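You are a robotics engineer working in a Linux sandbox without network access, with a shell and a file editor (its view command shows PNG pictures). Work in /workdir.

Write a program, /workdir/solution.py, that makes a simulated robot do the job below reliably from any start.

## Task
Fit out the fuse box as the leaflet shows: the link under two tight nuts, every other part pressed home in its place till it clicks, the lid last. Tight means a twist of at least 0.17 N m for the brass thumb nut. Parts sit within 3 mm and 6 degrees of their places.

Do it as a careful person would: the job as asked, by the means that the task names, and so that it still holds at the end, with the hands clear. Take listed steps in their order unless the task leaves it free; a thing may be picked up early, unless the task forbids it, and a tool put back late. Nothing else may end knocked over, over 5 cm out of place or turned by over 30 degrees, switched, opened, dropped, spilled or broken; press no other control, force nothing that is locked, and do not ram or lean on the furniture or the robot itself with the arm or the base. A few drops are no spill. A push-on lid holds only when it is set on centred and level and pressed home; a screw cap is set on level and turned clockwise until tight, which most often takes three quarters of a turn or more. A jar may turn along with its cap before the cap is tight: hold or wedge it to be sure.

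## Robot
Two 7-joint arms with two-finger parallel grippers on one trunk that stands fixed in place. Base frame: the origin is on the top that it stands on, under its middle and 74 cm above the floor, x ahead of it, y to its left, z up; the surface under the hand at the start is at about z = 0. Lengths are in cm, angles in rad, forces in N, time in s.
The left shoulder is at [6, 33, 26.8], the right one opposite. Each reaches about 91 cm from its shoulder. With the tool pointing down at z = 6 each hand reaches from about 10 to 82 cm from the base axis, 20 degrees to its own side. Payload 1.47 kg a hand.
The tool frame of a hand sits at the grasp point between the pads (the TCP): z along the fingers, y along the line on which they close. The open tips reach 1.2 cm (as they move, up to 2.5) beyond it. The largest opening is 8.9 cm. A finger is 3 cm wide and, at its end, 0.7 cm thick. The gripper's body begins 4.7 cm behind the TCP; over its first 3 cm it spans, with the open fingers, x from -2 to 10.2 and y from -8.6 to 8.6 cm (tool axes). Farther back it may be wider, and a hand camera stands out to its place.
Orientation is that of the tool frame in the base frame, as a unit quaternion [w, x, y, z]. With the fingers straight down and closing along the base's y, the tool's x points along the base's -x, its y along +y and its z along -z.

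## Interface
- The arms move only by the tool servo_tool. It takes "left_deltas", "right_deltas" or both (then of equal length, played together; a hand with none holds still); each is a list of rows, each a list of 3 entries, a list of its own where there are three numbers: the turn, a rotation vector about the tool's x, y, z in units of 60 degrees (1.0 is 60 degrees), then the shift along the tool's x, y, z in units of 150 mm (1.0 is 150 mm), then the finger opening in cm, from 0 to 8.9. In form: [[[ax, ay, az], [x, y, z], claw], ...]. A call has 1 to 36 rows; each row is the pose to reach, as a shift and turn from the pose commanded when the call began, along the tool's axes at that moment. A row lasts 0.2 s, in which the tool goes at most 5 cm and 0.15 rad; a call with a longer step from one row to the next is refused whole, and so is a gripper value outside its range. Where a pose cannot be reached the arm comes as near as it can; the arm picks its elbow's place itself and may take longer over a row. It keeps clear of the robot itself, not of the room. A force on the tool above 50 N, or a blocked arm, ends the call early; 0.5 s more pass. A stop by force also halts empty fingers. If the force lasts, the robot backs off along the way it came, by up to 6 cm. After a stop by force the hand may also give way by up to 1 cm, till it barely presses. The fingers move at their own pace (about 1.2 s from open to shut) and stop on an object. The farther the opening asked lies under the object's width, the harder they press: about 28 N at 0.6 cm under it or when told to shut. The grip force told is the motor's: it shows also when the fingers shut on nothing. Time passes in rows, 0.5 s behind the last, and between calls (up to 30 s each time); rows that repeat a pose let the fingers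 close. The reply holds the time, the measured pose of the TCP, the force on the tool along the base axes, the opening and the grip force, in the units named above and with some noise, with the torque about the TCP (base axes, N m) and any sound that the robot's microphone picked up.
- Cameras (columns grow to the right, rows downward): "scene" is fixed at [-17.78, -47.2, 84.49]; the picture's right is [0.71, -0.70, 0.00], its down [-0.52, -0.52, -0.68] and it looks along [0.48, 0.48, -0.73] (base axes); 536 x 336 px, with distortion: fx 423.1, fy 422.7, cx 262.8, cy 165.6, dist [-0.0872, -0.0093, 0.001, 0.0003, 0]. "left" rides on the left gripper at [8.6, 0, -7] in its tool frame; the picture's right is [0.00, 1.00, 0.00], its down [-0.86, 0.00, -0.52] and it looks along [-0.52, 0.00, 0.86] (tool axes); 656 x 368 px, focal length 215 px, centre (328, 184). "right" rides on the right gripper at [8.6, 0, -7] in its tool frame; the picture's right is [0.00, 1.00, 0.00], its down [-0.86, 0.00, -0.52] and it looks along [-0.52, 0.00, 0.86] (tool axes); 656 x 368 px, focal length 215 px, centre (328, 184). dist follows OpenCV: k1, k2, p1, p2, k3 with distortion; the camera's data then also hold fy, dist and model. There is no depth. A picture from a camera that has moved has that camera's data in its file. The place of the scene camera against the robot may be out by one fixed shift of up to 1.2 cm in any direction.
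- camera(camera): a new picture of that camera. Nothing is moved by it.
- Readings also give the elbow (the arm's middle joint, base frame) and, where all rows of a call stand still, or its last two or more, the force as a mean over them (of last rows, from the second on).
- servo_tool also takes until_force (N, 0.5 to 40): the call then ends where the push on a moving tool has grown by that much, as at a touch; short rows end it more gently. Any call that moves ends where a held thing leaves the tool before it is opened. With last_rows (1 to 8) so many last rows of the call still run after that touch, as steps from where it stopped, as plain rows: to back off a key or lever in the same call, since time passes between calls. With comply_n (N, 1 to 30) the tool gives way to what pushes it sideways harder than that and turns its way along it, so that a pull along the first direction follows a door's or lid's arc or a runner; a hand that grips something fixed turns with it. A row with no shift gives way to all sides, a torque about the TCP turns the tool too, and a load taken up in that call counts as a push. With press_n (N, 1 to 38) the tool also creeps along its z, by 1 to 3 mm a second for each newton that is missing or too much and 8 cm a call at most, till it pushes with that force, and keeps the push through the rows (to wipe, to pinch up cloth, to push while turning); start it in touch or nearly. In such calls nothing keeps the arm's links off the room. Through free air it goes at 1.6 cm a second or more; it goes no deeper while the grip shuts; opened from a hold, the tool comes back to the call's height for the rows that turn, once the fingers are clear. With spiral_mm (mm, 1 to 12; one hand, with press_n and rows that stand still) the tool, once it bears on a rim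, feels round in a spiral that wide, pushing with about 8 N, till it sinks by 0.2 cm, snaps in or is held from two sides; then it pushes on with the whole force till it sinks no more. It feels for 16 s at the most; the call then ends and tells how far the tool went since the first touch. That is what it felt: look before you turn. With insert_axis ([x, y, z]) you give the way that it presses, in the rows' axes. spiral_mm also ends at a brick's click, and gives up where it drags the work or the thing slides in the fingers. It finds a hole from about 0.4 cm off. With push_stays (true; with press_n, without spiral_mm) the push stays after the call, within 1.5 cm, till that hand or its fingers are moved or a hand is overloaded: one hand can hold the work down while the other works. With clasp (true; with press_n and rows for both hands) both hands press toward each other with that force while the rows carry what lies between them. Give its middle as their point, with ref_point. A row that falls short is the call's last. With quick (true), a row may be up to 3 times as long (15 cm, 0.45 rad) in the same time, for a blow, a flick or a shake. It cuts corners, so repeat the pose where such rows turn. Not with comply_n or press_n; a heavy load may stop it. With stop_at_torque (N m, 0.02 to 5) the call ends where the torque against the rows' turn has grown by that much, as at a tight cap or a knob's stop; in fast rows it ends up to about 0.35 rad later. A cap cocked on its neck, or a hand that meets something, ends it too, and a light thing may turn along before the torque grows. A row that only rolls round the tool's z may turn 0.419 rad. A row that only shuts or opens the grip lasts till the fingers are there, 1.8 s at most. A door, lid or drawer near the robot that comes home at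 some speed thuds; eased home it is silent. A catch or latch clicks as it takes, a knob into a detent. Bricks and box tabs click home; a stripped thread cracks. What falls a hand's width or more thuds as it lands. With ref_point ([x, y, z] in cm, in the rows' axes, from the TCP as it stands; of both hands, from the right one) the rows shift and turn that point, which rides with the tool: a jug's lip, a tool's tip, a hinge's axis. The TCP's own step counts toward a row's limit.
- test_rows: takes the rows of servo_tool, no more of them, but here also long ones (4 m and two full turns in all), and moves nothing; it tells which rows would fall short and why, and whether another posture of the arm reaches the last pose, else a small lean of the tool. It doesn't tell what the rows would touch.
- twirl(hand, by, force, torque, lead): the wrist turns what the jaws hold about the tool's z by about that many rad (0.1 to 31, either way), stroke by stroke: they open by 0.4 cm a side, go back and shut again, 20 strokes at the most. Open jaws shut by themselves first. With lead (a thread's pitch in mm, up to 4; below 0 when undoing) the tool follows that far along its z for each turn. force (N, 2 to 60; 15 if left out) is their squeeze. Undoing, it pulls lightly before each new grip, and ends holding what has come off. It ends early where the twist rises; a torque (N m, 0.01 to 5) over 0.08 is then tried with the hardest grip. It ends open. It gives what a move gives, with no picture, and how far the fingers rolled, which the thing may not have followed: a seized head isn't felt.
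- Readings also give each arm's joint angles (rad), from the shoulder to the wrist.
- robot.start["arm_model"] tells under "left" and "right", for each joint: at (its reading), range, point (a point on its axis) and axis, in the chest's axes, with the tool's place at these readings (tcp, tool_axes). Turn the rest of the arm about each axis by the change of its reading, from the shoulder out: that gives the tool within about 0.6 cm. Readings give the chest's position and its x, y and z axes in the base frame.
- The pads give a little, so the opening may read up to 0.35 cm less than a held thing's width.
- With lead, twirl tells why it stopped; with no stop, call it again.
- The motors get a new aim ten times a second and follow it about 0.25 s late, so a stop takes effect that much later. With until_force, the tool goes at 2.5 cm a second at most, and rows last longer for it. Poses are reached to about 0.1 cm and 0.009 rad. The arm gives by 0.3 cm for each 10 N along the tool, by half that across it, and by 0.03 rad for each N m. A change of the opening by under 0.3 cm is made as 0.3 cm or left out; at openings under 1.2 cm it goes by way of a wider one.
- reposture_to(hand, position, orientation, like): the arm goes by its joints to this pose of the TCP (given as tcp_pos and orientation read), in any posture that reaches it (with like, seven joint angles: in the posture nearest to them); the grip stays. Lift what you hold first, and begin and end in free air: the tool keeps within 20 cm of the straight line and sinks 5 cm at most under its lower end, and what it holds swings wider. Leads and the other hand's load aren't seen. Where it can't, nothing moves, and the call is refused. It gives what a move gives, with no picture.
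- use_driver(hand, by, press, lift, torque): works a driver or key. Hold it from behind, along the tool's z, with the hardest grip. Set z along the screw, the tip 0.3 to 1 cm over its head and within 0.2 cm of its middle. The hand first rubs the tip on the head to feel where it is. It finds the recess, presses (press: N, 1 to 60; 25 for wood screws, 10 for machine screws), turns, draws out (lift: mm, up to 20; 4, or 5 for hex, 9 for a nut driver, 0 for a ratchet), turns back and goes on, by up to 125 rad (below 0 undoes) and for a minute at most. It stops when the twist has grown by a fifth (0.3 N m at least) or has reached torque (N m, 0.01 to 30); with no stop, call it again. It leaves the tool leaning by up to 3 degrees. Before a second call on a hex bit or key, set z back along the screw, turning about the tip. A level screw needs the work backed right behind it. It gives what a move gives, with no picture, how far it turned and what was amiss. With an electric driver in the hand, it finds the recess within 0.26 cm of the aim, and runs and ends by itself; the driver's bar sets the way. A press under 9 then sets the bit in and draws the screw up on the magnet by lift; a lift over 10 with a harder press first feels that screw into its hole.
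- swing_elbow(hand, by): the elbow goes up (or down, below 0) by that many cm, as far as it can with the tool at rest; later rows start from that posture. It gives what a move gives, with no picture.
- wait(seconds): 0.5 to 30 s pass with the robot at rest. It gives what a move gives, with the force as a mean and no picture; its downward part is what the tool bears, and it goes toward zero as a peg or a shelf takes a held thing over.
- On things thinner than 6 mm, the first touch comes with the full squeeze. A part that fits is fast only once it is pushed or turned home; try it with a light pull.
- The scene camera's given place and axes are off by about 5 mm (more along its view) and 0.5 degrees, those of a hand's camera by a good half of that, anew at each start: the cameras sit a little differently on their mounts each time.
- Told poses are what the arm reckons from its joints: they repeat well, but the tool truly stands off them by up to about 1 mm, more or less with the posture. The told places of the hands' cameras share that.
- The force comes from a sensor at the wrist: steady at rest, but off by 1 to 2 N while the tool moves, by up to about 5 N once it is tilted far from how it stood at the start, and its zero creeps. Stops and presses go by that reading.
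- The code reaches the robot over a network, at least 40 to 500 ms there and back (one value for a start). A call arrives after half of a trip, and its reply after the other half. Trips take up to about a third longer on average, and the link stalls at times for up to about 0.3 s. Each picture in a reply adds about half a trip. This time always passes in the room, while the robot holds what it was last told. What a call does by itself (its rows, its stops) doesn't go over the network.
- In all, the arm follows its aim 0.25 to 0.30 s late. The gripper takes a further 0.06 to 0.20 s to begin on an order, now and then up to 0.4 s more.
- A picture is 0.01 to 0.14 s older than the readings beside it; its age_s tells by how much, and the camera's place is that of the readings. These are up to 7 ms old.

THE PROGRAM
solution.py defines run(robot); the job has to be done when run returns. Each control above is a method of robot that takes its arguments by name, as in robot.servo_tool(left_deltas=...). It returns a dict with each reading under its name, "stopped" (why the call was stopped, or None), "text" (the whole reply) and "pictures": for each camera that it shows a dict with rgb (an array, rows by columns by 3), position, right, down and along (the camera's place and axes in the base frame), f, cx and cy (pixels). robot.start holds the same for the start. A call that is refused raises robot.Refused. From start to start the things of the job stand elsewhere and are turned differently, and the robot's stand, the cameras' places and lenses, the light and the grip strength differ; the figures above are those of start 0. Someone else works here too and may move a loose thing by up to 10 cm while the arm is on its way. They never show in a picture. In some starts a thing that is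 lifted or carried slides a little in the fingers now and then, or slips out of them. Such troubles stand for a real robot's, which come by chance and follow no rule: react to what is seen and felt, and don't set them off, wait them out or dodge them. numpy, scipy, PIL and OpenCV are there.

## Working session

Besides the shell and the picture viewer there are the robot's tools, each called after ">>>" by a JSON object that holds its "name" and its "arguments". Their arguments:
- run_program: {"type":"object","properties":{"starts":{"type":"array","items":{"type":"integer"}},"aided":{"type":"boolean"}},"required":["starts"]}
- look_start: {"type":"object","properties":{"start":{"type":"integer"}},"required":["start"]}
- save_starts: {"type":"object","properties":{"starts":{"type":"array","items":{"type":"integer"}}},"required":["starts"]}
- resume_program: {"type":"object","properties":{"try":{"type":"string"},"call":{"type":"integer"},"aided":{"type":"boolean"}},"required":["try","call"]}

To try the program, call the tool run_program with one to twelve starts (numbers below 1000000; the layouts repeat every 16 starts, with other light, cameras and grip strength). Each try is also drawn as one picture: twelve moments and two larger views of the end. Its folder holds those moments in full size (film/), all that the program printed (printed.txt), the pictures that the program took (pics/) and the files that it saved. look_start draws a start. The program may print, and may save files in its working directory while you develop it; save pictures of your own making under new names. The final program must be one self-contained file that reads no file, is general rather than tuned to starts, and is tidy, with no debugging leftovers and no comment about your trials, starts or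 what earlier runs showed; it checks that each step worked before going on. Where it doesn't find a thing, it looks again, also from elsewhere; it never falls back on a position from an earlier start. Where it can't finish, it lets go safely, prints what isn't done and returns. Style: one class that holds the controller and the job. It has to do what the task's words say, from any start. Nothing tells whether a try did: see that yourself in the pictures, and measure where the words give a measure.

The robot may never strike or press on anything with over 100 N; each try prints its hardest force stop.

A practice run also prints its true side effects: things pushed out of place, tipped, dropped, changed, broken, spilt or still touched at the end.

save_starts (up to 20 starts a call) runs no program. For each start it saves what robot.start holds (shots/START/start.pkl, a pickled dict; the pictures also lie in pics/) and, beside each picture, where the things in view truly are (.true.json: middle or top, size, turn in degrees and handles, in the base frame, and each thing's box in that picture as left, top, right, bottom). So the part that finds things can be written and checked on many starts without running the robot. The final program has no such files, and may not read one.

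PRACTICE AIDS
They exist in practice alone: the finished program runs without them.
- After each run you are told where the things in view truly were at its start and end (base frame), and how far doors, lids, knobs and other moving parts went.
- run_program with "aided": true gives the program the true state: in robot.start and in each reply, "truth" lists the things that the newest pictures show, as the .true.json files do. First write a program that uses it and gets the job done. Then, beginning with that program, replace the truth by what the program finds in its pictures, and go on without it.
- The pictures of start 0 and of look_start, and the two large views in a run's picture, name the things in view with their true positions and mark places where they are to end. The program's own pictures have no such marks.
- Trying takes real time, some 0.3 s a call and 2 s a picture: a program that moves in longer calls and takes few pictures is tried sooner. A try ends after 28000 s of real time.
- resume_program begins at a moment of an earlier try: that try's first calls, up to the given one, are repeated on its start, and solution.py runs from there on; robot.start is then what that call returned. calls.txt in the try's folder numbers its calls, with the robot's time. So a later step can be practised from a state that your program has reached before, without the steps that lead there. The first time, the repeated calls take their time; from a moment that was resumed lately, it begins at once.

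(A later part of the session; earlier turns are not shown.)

>>> {"name": "run_program", "arguments": {"starts": [157,161,153,150,151,144,146,147]}}

```text
start 157: the program ran to its end; ended at 2283 s after 1055 calls; force stops 0; side effects: none; picture: runs/058_start157/film.png
truly, at the start (base frame, cm): copper link middle [19.4, 11.6, 0.8], turned 109.0 degrees; brass thumb nut middle [21.4, 17.9, 0.8], turned -158.0 degrees; brass thumb nut middle [38.5, 25.2, 0.8], turned 128.0 degrees; brown relay middle [45.4, 5.2, 1.8], turned 34.0 degrees; white relay middle [47.8, -5.4, 1.4], turned -85.0 degrees; round flasher middle [31.1, -32.5, 1.4], turned 115.0 degrees; black relay middle [45.1, 12.7, 1.8], turned 0.0 degrees; purple relay middle [10.8, -15.4, 1.4], turned 168.0 degrees; red fuse middle [17.5, 1.0, 0.5], turned -128.0 degrees; yellow fuse middle [20.1, -9.2, 0.5], turned 122.0 degrees; green fuse middle [60.9, -22.6, 0.5], turned -172.0 degrees; blue fuse middle [53.7, -32.3, 0.5], turned 45.0 degrees; green fuse middle [22.2, -33.6, 0.5], turned -25.0 degrees; orange fuse middle [35.9, -38.8, 0.5], turned 98.0 degrees; yellow fuse middle [24.2, -17.7, 0.5], turned 158.0 degrees; red fuse middle [54.8, -24.7, 0.5], turned -115.0 degrees
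truly, at the end (base frame, cm): copper link middle [32.9, 0.5, 5.4], turned -90.0 degrees; brass thumb nut middle [30.4, 0.6, 5.6], turned 89.0 degrees; brass thumb nut middle [35.4, 0.6, 5.6], turned -76.0 degrees; brown relay middle [39.8, 16.0, 4.4], turned -90.0 degrees; white relay middle [39.8, 12.0, 4.4], turned 90.0 degrees; round flasher middle [39.7, 8.0, 4.5], turned 90.0 degrees; black relay middle [39.8, 4.0, 4.4], turned -90.0 degrees; purple relay middle [39.8, 0.0, 4.4], turned -90.0 degrees; red fuse middle [30.5, 7.2, 4.1], turned 90.0 degrees; yellow fuse middle [35.2, 14.4, 4.1], turned -90.0 degrees; green fuse middle [30.5, 16.8, 4.1], turned 90.0 degrees; blue fuse middle [35.3, 9.6, 4.1], turned -90.0 degrees; orange fuse middle [30.4, 14.4, 4.1], turned -90.0 degrees; green fuse middle [35.3, 12.0, 4.1], turned 90.0 degrees; orange fuse middle [35.3, 7.2, 4.1], turned -90.0 degrees; yellow fuse middle [30.5, 9.6, 4.1], turned 90.0 degrees
The nut has stopped a stroke at a twist of 0.22 N m.
The nut has stopped a stroke at a twist of 0.22 N m.
Setback: the yellow fuse has left the right hand.
All is fitted.

start 161: the program ran to its end; ended at 2916 s after 1226 calls; force stops 0; side effects: none; picture: runs/058_start161/film.png
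truly, at the start (base frame, cm): copper link middle [3.9, 19.7, 0.8], turned -163.0 degrees; brass thumb nut middle [19.7, 41.0, 0.8], turned 87.0 degrees; brass thumb nut middle [20.0, 30.6, 0.8], turned -83.0 degrees; brown relay middle [32.5, -5.5, 2.0], turned -90.0 degrees; white relay middle [24.0, 21.8, 1.6], turned 70.0 degrees; round flasher middle [4.8, -17.6, 1.4], turned 14.0 degrees; black relay middle [37.8, 8.8, 1.4], turned -41.0 degrees; purple relay middle [30.3, -36.7, 1.4], turned -45.0 degrees; red fuse middle [2.6, -9.0, 0.5], turned 88.0 degrees; yellow fuse middle [6.4, -23.4, 0.5], turned 78.0 degrees; green fuse middle [28.4, -10.5, 0.5], turned -34.0 degrees; blue fuse middle [48.2, -34.1, 0.5], turned -98.0 degrees; orange fuse middle [13.9, -0.4, 0.5], turned 118.0 degrees; green fuse middle [19.1, -32.5, 0.5], turned 136.0 degrees; orange fuse middle [42.7, -24.5, 0.5], turned -71.0 degrees; yellow fuse middle [11.4, -9.4, 0.5], turned 131.0 degrees
truly, at the end (base frame, cm): copper link middle [22.9, 0.7, 5.4], turned -89.0 degrees; brass thumb nut middle [25.4, 0.6, 5.6], turned 175.0 degrees; brass thumb nut middle [20.4, 0.6, 5.6], turned 26.0 degrees; brown relay middle [29.7, 16.0, 4.4], turned 90.0 degrees; white relay middle [29.8, 12.0, 4.4], turned -90.0 degrees; round flasher middle [29.7, 8.0, 4.5], turned -88.0 degrees; black relay middle [29.8, 4.0, 4.4], turned -90.0 degrees; purple relay middle [29.7, 0.0, 4.4], turned 90.0 degrees; red fuse middle [20.5, 7.2, 4.1], turned 90.0 degrees; yellow fuse middle [20.5, 9.6, 4.1], turned 90.0 degrees; green fuse middle [25.3, 12.0, 4.1], turned 90.0 degrees; blue fuse middle [25.3, 9.6, 4.1], turned -90.0 degrees; orange fuse middle [20.5, 14.4, 4.1], turned 90.0 degrees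; green fuse middle [20.5, 16.8, 4.1], turned 90.0 degrees; orange fuse middle [25.3, 7.2, 4.1], turned 90.0 degrees; blue fuse middle [20.5, 4.8, 4.1], turned 90.0 degrees
The nut has stopped a stroke at a twist of 0.22 N m.
The nut has stopped a stroke at a twist of 0.22 N m.
Setback: there is no clear way for the right arm.
Setback: there is no clear way for the right arm.
All is fitted.

start 153: the program ran to its end; ended at 2543 s after 1158 calls; force stops 0; side effects: none; picture: runs/058_start153/film.png
truly, at the start (base frame, cm): copper link middle [27.4, 53.6, 0.8], turned 110.0 degrees; brass thumb nut middle [18.6, 29.7, 0.8], turned 28.0 degrees; brass thumb nut middle [16.7, 19.8, 0.8], turned 75.0 degrees; brown relay middle [39.2, -20.6, 1.4], turned 93.0 degrees; white relay middle [53.9, -19.3, 1.4], turned -65.0 degrees; round flasher middle [46.7, 2.5, 1.4], turned 52.0 degrees; black relay middle [48.1, 17.2, 1.4], turned 81.0 degrees; purple relay middle [42.4, -5.8, 1.8], turned -90.0 degrees; red fuse middle [35.4, -4.1, 1.3], turned -100.0 degrees; yellow fuse middle [36.9, -9.5, 0.5], turned 137.0 degrees; green fuse middle [31.4, -8.2, 0.5], turned 95.0 degrees; blue fuse middle [56.8, -27.0, 0.5], turned 50.0 degrees; green fuse middle [17.9, 0.6, 0.5], turned 70.0 degrees; orange fuse middle [24.9, -33.5, 0.5], turned 118.0 degrees; yellow fuse middle [40.2, -36.4, 0.5], turned 84.0 degrees; blue fuse middle [38.7, -31.0, 0.5], turned -93.0 degrees
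truly, at the end (base frame, cm): copper link middle [32.9, 0.7, 5.4], turned -90.0 degrees; brass thumb nut middle [30.4, 0.6, 5.6], turned 146.0 degrees; brass thumb nut middle [35.4, 0.6, 5.6], turned -39.0 degrees; brown relay middle [39.8, 16.0, 4.4], turned 90.0 degrees; white relay middle [39.8, 12.0, 4.4], turned 90.0 degrees; round flasher middle [39.7, 8.0, 4.5], turned -89.0 degrees; black relay middle [39.8, 4.0, 4.4], turned -90.0 degrees; purple relay middle [39.8, 0.0, 4.4], turned -90.0 degrees; red fuse middle [30.5, 7.2, 4.1], turned -90.0 degrees; yellow fuse middle [30.5, 9.6, 4.1], turned -90.0 degrees; green fuse middle [30.5, 16.8, 4.1], turned -90.0 degrees; blue fuse middle [35.3, 9.6, 4.1], turned -90.0 degrees; orange fuse middle [30.5, 14.4, 4.1], turned 90.0 degrees; green fuse middle [35.3, 12.0, 4.1], turned -90.0 degrees; orange fuse middle [35.3, 7.2, 4.1], turned 90.0 degrees; yellow fuse middle [35.3, 14.4, 4.1], turned -90.0 degrees
The nut has stopped a stroke at a twist of 0.22 N m.
The nut has stopped a stroke at a twist of 0.22 N m.
All is fitted.

start 150: the program ran to its end; ended at 2375 s after 1123 calls; force stops 0; side effects: none; picture: runs/058_start150/film.png
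truly, at the start (base frame, cm): copper link middle [10.1, -3.7, 0.8], turned 25.0 degrees; brass thumb nut middle [31.6, -8.9, 0.8], turned 60.0 degrees; brass thumb nut middle [22.5, -3.8, 0.8], turned 157.0 degrees; brown relay middle [44.7, -32.9, 2.0], turned 0.0 degrees; white relay middle [20.6, -31.3, 1.4], turned 2.0 degrees; round flasher middle [16.1, -49.9, 1.4], turned -95.0 degrees; black relay middle [39.6, -50.1, 1.4], turned 77.0 degrees; purple relay middle [47.9, -23.1, 1.4], turned -180.0 degrees; red fuse middle [30.1, -40.5, 0.9], turned -90.0 degrees; yellow fuse middle [25.8, -16.4, 1.3], turned -180.0 degrees; green fuse middle [15.1, -43.1, 0.5], turned -80.0 degrees; blue fuse middle [20.2, -19.2, 0.5], turned 17.0 degrees; orange fuse middle [35.1, -39.4, 1.3], turned -90.0 degrees; green fuse middle [15.0, -28.2, 0.5], turned 51.0 degrees; orange fuse middle [52.0, -53.4, 0.5], turned 124.0 degrees; yellow fuse middle [40.0, -71.6, 0.5], turned -10.0 degrees
truly, at the end (base frame, cm): copper link middle [32.8, -34.3, 5.4], turned 90.0 degrees; brass thumb nut middle [35.4, -34.4, 5.6], turned 140.0 degrees; brass thumb nut middle [30.4, -34.4, 5.6], turned -64.0 degrees; brown relay middle [39.8, -19.0, 4.4], turned 90.0 degrees; white relay middle [39.7, -23.0, 4.4], turned -90.0 degrees; round flasher middle [39.7, -27.0, 4.5], turned 92.0 degrees; black relay middle [39.7, -31.0, 4.4], turned -90.0 degrees; purple relay middle [39.7, -35.0, 4.4], turned 90.0 degrees; red fuse middle [35.3, -18.2, 4.1], turned 90.0 degrees; yellow fuse middle [30.5, -25.4, 4.1], turned -90.0 degrees; green fuse middle [35.3, -23.0, 4.1], turned 90.0 degrees; blue fuse middle [30.5, -30.2, 4.1], turned 90.0 degrees; orange fuse middle [30.5, -20.6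, 4.1], turned 90.0 degrees; green fuse middle [30.5, -18.2, 4.1], turned -90.0 degrees; orange fuse middle [35.3, -27.8, 4.1], turned -90.0 degrees; yellow fuse middle [35.3, -20.6, 4.1], turned -90.0 degrees
The nut has stopped a stroke at a twist of 0.22 N m.
The nut has stopped a stroke at a twist of 0.22 N m.
All is fitted.

start 151: the program ran to its end; ended at 2552 s after 1263 calls; force stops 0; side effects: none; picture: runs/058_start151/film.png
truly, at the start (base frame, cm): copper link middle [23.8, 11.5, 0.8], turned 169.0 degrees; brass thumb nut middle [14.1, 56.4, 0.8], turned -7.0 degrees; brass thumb nut middle [8.2, 47.3, 0.8], turned -143.0 degrees; white relay middle [48.8, 20.8, 1.4], turned 133.0 degrees; round flasher middle [54.0, -2.3, 1.4], turned 8.0 degrees; black relay middle [29.0, 9.3, 1.8], turned -92.0 degrees; purple relay middle [40.2, -12.5, 1.4], turned 93.0 degrees; red fuse middle [27.2, -18.0, 0.5], turned 169.0 degrees; green fuse middle [63.9, -11.8, 0.5], turned -52.0 degrees; blue fuse middle [35.7, 10.3, 1.3], turned -76.0 degrees; orange fuse middle [39.8, -21.3, 0.5], turned 40.0 degrees; green fuse middle [17.8, 1.8, 0.5], turned -81.0 degrees; orange fuse middle [14.3, 15.9, 0.5], turned -179.0 degrees; yellow fuse middle [38.3, -2.1, 0.5], turned -23.0 degrees; red fuse middle [31.2, 6.1, 0.5], turned 179.0 degrees; blue fuse middle [31.1, -24.6, 0.5], turned -39.0 degrees
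truly, at the end (base frame, cm): copper link middle [32.9, 15.6, 5.4], turned -90.0 degrees; brass thumb nut middle [35.4, 15.6, 5.6], turned 88.0 degrees; brass thumb nut middle [30.4, 15.6, 5.6], turned 110.0 degrees; brown relay middle [39.8, 31.0, 4.4], turned 90.0 degrees; white relay middle [39.8, 27.0, 4.4], turned -90.0 degrees; round flasher middle [39.7, 23.0, 4.5], turned 91.0 degrees; black relay middle [39.8, 19.0, 4.4], turned -90.0 degrees; purple relay middle [39.8, 15.0, 4.4], turned 90.0 degrees; red fuse middle [35.2, 31.8, 4.1], turned -90.0 degrees; yellow fuse middle [30.6, 24.6, 4.1], turned -90.0 degrees; green fuse middle [35.3, 27.0, 4.1], turned -90.0 degrees; blue fuse middle [30.5, 19.8, 4.1], turned 90.0 degrees; orange fuse middle [35.2, 22.2, 4.1], turned -90.0 degrees; green fuse middle [30.5, 31.8, 4.1], turned 90.0 degrees; orange fuse middle [30.5, 29.4, 4.1], turned 90.0 degrees; yellow fuse middle [35.3, 29.4, 4.1], turned -90.0 degrees
Setback: the nut has left the left hand.
The nut has stopped a stroke at a twist of 0.22 N m.
Setback: the nut has left the left hand.
Setback: the nut has left the left hand.
The nut has stopped a stroke at a twist of 0.22 N m.
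Setback: the red fuse has left the right hand.
Setback: the yellow fuse has left the left hand.
Setback: the red fuse has left the left hand.
All is fitted.

start 144: the program ran to its end; ended at 2238 s after 1108 calls; force stops 0; side effects: none; picture: runs/058_start144/film.png
truly, at the start (base frame, cm): copper link middle [18.3, 30.5, 0.8], turned -32.0 degrees; brass thumb nut middle [29.8, 21.4, 0.8], turned -161.0 degrees; brass thumb nut middle [26.3, 45.8, 0.8], turned -143.0 degrees; brown relay middle [36.9, -38.3, 1.4], turned -52.0 degrees; white relay middle [49.0, -8.0, 1.4], turned -95.0 degrees; round flasher middle [18.2, -20.5, 1.4], turned -172.0 degrees; black relay middle [53.7, -25.0, 1.4], turned -124.0 degrees; purple relay middle [51.0, 4.8, 1.4], turned -80.0 degrees; red fuse middle [37.5, -31.3, 0.5], turned 98.0 degrees; yellow fuse middle [15.6, -12.3, 0.5], turned -18.0 degrees; green fuse middle [20.5, -5.8, 0.5], turned -5.0 degrees; blue fuse middle [49.7, -15.7, 0.5], turned 91.0 degrees; orange fuse middle [17.8, 6.5, 0.5], turned -134.0 degrees; green fuse middle [44.9, 1.6, 1.0], turned 0.0 degrees; orange fuse middle [19.8, -42.1, 0.5], turned 125.0 degrees; yellow fuse middle [13.6, -3.4, 0.5], turned -142.0 degrees
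truly, at the end (base frame, cm): copper link middle [32.9, -4.5, 5.4], turned 90.0 degrees; brass thumb nut middle [35.4, -4.4, 5.6], turned -145.0 degrees; brass thumb nut middle [30.4, -4.4, 5.6], turned -66.0 degrees; brown relay middle [39.8, 11.0, 4.4], turned 90.0 degrees; white relay middle [39.8, 7.0, 4.4], turned 90.0 degrees; round flasher middle [39.7, 3.0, 4.5], turned 90.0 degrees; black relay middle [39.7, -1.0, 4.4], turned 90.0 degrees; purple relay middle [39.7, -5.0, 4.4], turned -90.0 degrees; red fuse middle [30.5, 2.2, 4.1], turned -90.0 degrees; yellow fuse middle [35.3, 9.4, 4.1], turned 90.0 degrees; green fuse middle [35.3, 7.0, 4.1], turned -90.0 degrees; blue fuse middle [35.3, 4.6, 4.1], turned -90.0 degrees; orange fuse middle [35.3, 2.2, 4.1], turned 90.0 degrees; green fuse middle [30.5, 11.8, 4.1], turned 90.0 degrees; orange fuse middle [30.5, 9.4, 4.1], turned 90.0 degrees; yellow fuse middle [30.5, 4.6, 4.1], turned -90.0 degrees
The nut has stopped a stroke at a twist of 0.22 N m.
Setback: the nut isn't where it was seen.
The nut has stopped a stroke at a twist of 0.22 N m.
All is fitted.

start 146: the program ran to its end; ended at 2196 s after 1078 calls; force stops 0; side effects: none; picture: runs/058_start146/film.png
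truly, at the start (base frame, cm): copper link middle [41.3, 33.7, 0.8], turned -180.0 degrees; brass thumb nut middle [29.8, 28.9, 0.8], turned 61.0 degrees; brass thumb nut middle [24.8, 56.4, 0.8], turned -26.0 degrees; brown relay middle [41.3, 1.0, 2.2], turned 103.0 degrees; white relay middle [40.1, 25.3, 2.2], turned 88.0 degrees; round flasher middle [36.9, -34.4, 1.4], turned -93.0 degrees; black relay middle [50.2, 0.2, 1.4], turned -65.0 degrees; purple relay middle [20.3, -8.9, 1.4], turned -140.0 degrees; red fuse middle [17.0, -20.7, 0.5], turned 34.0 degrees; yellow fuse middle [50.3, -7.9, 0.5], turned 89.0 degrees; green fuse middle [35.8, -25.5, 0.5], turned -140.0 degrees; blue fuse middle [13.4, 2.6, 0.5], turned -84.0 degrees; orange fuse middle [47.9, -36.4, 0.5], turned -92.0 degrees; green fuse middle [48.6, 14.5, 0.5], turned -23.0 degrees; orange fuse middle [21.2, 4.6, 0.5], turned -56.0 degrees; yellow fuse middle [50.0, -13.4, 0.5], turned 74.0 degrees
truly, at the end (base frame, cm): copper link middle [33.0, 5.5, 5.4], turned -90.0 degrees; brass thumb nut middle [30.4, 5.6, 5.6], turned 142.0 degrees; brass thumb nut middle [35.4, 5.6, 5.6], turned -18.0 degrees; brown relay middle [39.8, 21.0, 4.4], turned -90.0 degrees; white relay middle [39.8, 17.0, 4.4], turned -90.0 degrees; round flasher middle [39.7, 13.0, 4.5], turned 91.0 degrees; black relay middle [39.7, 9.0, 4.4], turned -90.0 degrees; purple relay middle [39.8, 5.0, 4.4], turned 90.0 degrees; red fuse middle [30.5, 12.2, 4.1], turned -90.0 degrees; yellow fuse middle [30.5, 14.6, 4.1], turned -90.0 degrees; green fuse middle [35.3, 17.0, 4.1], turned -90.0 degrees; blue fuse middle [30.5, 9.8, 4.1], turned -90.0 degrees; orange fuse middle [35.3, 12.2, 4.1], turned -90.0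 degrees; green fuse middle [30.5, 21.8, 4.1], turned -90.0 degrees; orange fuse middle [30.5, 19.4, 4.1], turned 90.0 degrees; yellow fuse middle [35.3, 19.4, 4.1], turned -90.0 degrees
The nut has stopped a stroke at a twist of 0.22 N m.
The nut has stopped a stroke at a twist of 0.22 N m.
All is fitted.

start 147: the program ran to its end; ended at 3154 s after 1478 calls; force stops 0; side effects: none; picture: runs/058_start147/film.png
truly, at the start (base frame, cm): copper link middle [14.6, 21.2, 0.8], turned -102.0 degrees; brass thumb nut middle [32.6, 33.0, 0.8], turned 77.0 degrees; brass thumb nut middle [14.2, 29.7, 0.8], turned -92.0 degrees; brown relay middle [33.6, -1.7, 1.4], turned 65.0 degrees; white relay middle [48.6, 15.7, 1.4], turned -51.0 degrees; round flasher middle [53.3, -24.3, 1.4], turned -72.0 degrees; black relay middle [22.8, -13.9, 1.4], turned 65.0 degrees; purple relay middle [57.3, -14.4, 1.4], turned -102.0 degrees; red fuse middle [38.8, -17.7, 0.5], turned -20.0 degrees; yellow fuse middle [29.2, -29.5, 0.5], turned -60.0 degrees; blue fuse middle [18.6, 3.8, 0.5], turned 114.0 degrees; orange fuse middle [38.2, -27.9, 0.5], turned -82.0 degrees; green fuse middle [25.3, 6.7, 1.0], turned 180.0 degrees; orange fuse middle [10.9, 4.8, 0.5], turned -7.0 degrees; yellow fuse middle [21.6, 25.5, 0.5], turned -76.0 degrees; red fuse middle [48.1, 5.3, 0.5], turned 55.0 degrees
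truly, at the end (base frame, cm): copper link middle [32.8, 5.7, 5.4], turned -90.0 degrees; brass thumb nut middle [35.4, 5.6, 5.6], turned -176.0 degrees; brass thumb nut middle [30.4, 5.6, 5.6], turned -70.0 degrees; brown relay middle [39.8, 21.0, 4.4], turned -90.0 degrees; white relay middle [39.8, 17.0, 4.4], turned -90.0 degrees; round flasher middle [39.7, 13.0, 4.5], turned 89.0 degrees; black relay middle [39.8, 9.0, 4.4], turned 90.0 degrees; purple relay middle [39.8, 5.0, 4.4], turned 90.0 degrees; red fuse middle [30.5, 12.2, 4.1], turned 90.0 degrees; yellow fuse middle [35.3, 19.4, 4.1], turned 90.0 degrees; green fuse middle [35.2, 17.0, 4.1], turned -90.0 degrees; blue fuse middle [35.2, 14.6, 4.1], turned -90.0 degrees; orange fuse middle [35.3, 12.2, 4.1], turned -90.0 degrees; green fuse middle [30.5, 21.8, 4.1], turned 90.0 degrees; orange fuse middle [30.5, 19.4, 4.1], turned 90.0 degrees; yellow fuse middle [30.4, 14.6, 4.1], turned -90.0 degrees
The nut has stopped a stroke at a twist of 0.22 N m.
Setback: the nut lies where it can't be got at.
Setback: the nut lies where it can't be got at.
Setback: the nut lies where it can't be got at.
Setback: the nut lies where it can't be got at.
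Setback: the nut lies where it can't be got at.
Setback: the nut lies where it can't be got at.
Setback: the nut lies where it can't be got at.
Setback: no nut is to be seen.
Setback: the nut lies where it can't be got at.
Setback: no nut is to be seen.
Setback: the nut lies where it can't be got at.
Setback: the nut lies where it can't be got at.
Setback: the nut lies where it can't be got at.
Setback: the nut lies where it can't be got at.
Setback: the nut lies where it can't be got at.
The nut has stopped a stroke at a twist of 0.22 N m.
All is fitted.
```

```bash
cd /workdir && cmp solution.py dev/final_058.py && echo same && wc -l solution.py src/* && ls runs/058_start147 && cat runs/058_start147/printed.txt
```

```text
same
  2343 solution.py
   375 src/a_geom.py
   127 src/b_models.py
   170 src/c_views.py
   425 src/d_fit.py
   155 src/d_grasp.py
   319 src/e_motion.py
   215 src/f_look.py
   576 src/g_work.py
  4705 total
calls.txt
film
film.png
pics
printed.txt
solution.py
The nut has stopped a stroke at a twist of 0.22 N m.
Setback: the nut lies where it can't be got at.
Setback: the nut lies where it can't be got at.
Setback: the nut lies where it can't be got at.
Setback: the nut lies where it can't be got at.
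Setback: the nut lies where it can't be got at.
Setback: the nut lies where it can't be got at.
Setback: the nut lies where it can't be got at.
Setback: no nut is to be seen.
Setback: the nut lies where it can't be got at.
Setback: no nut is to be seen.
Setback: the nut lies where it can't be got at.
Setback: the nut lies where it can't be got at.
Setback: the nut lies where it can't be got at.
Setback: the nut lies where it can't be got at.
Setback: the nut lies where it can't be got at.
The nut has stopped a stroke at a twist of 0.22 N m.
All is fitted.
```

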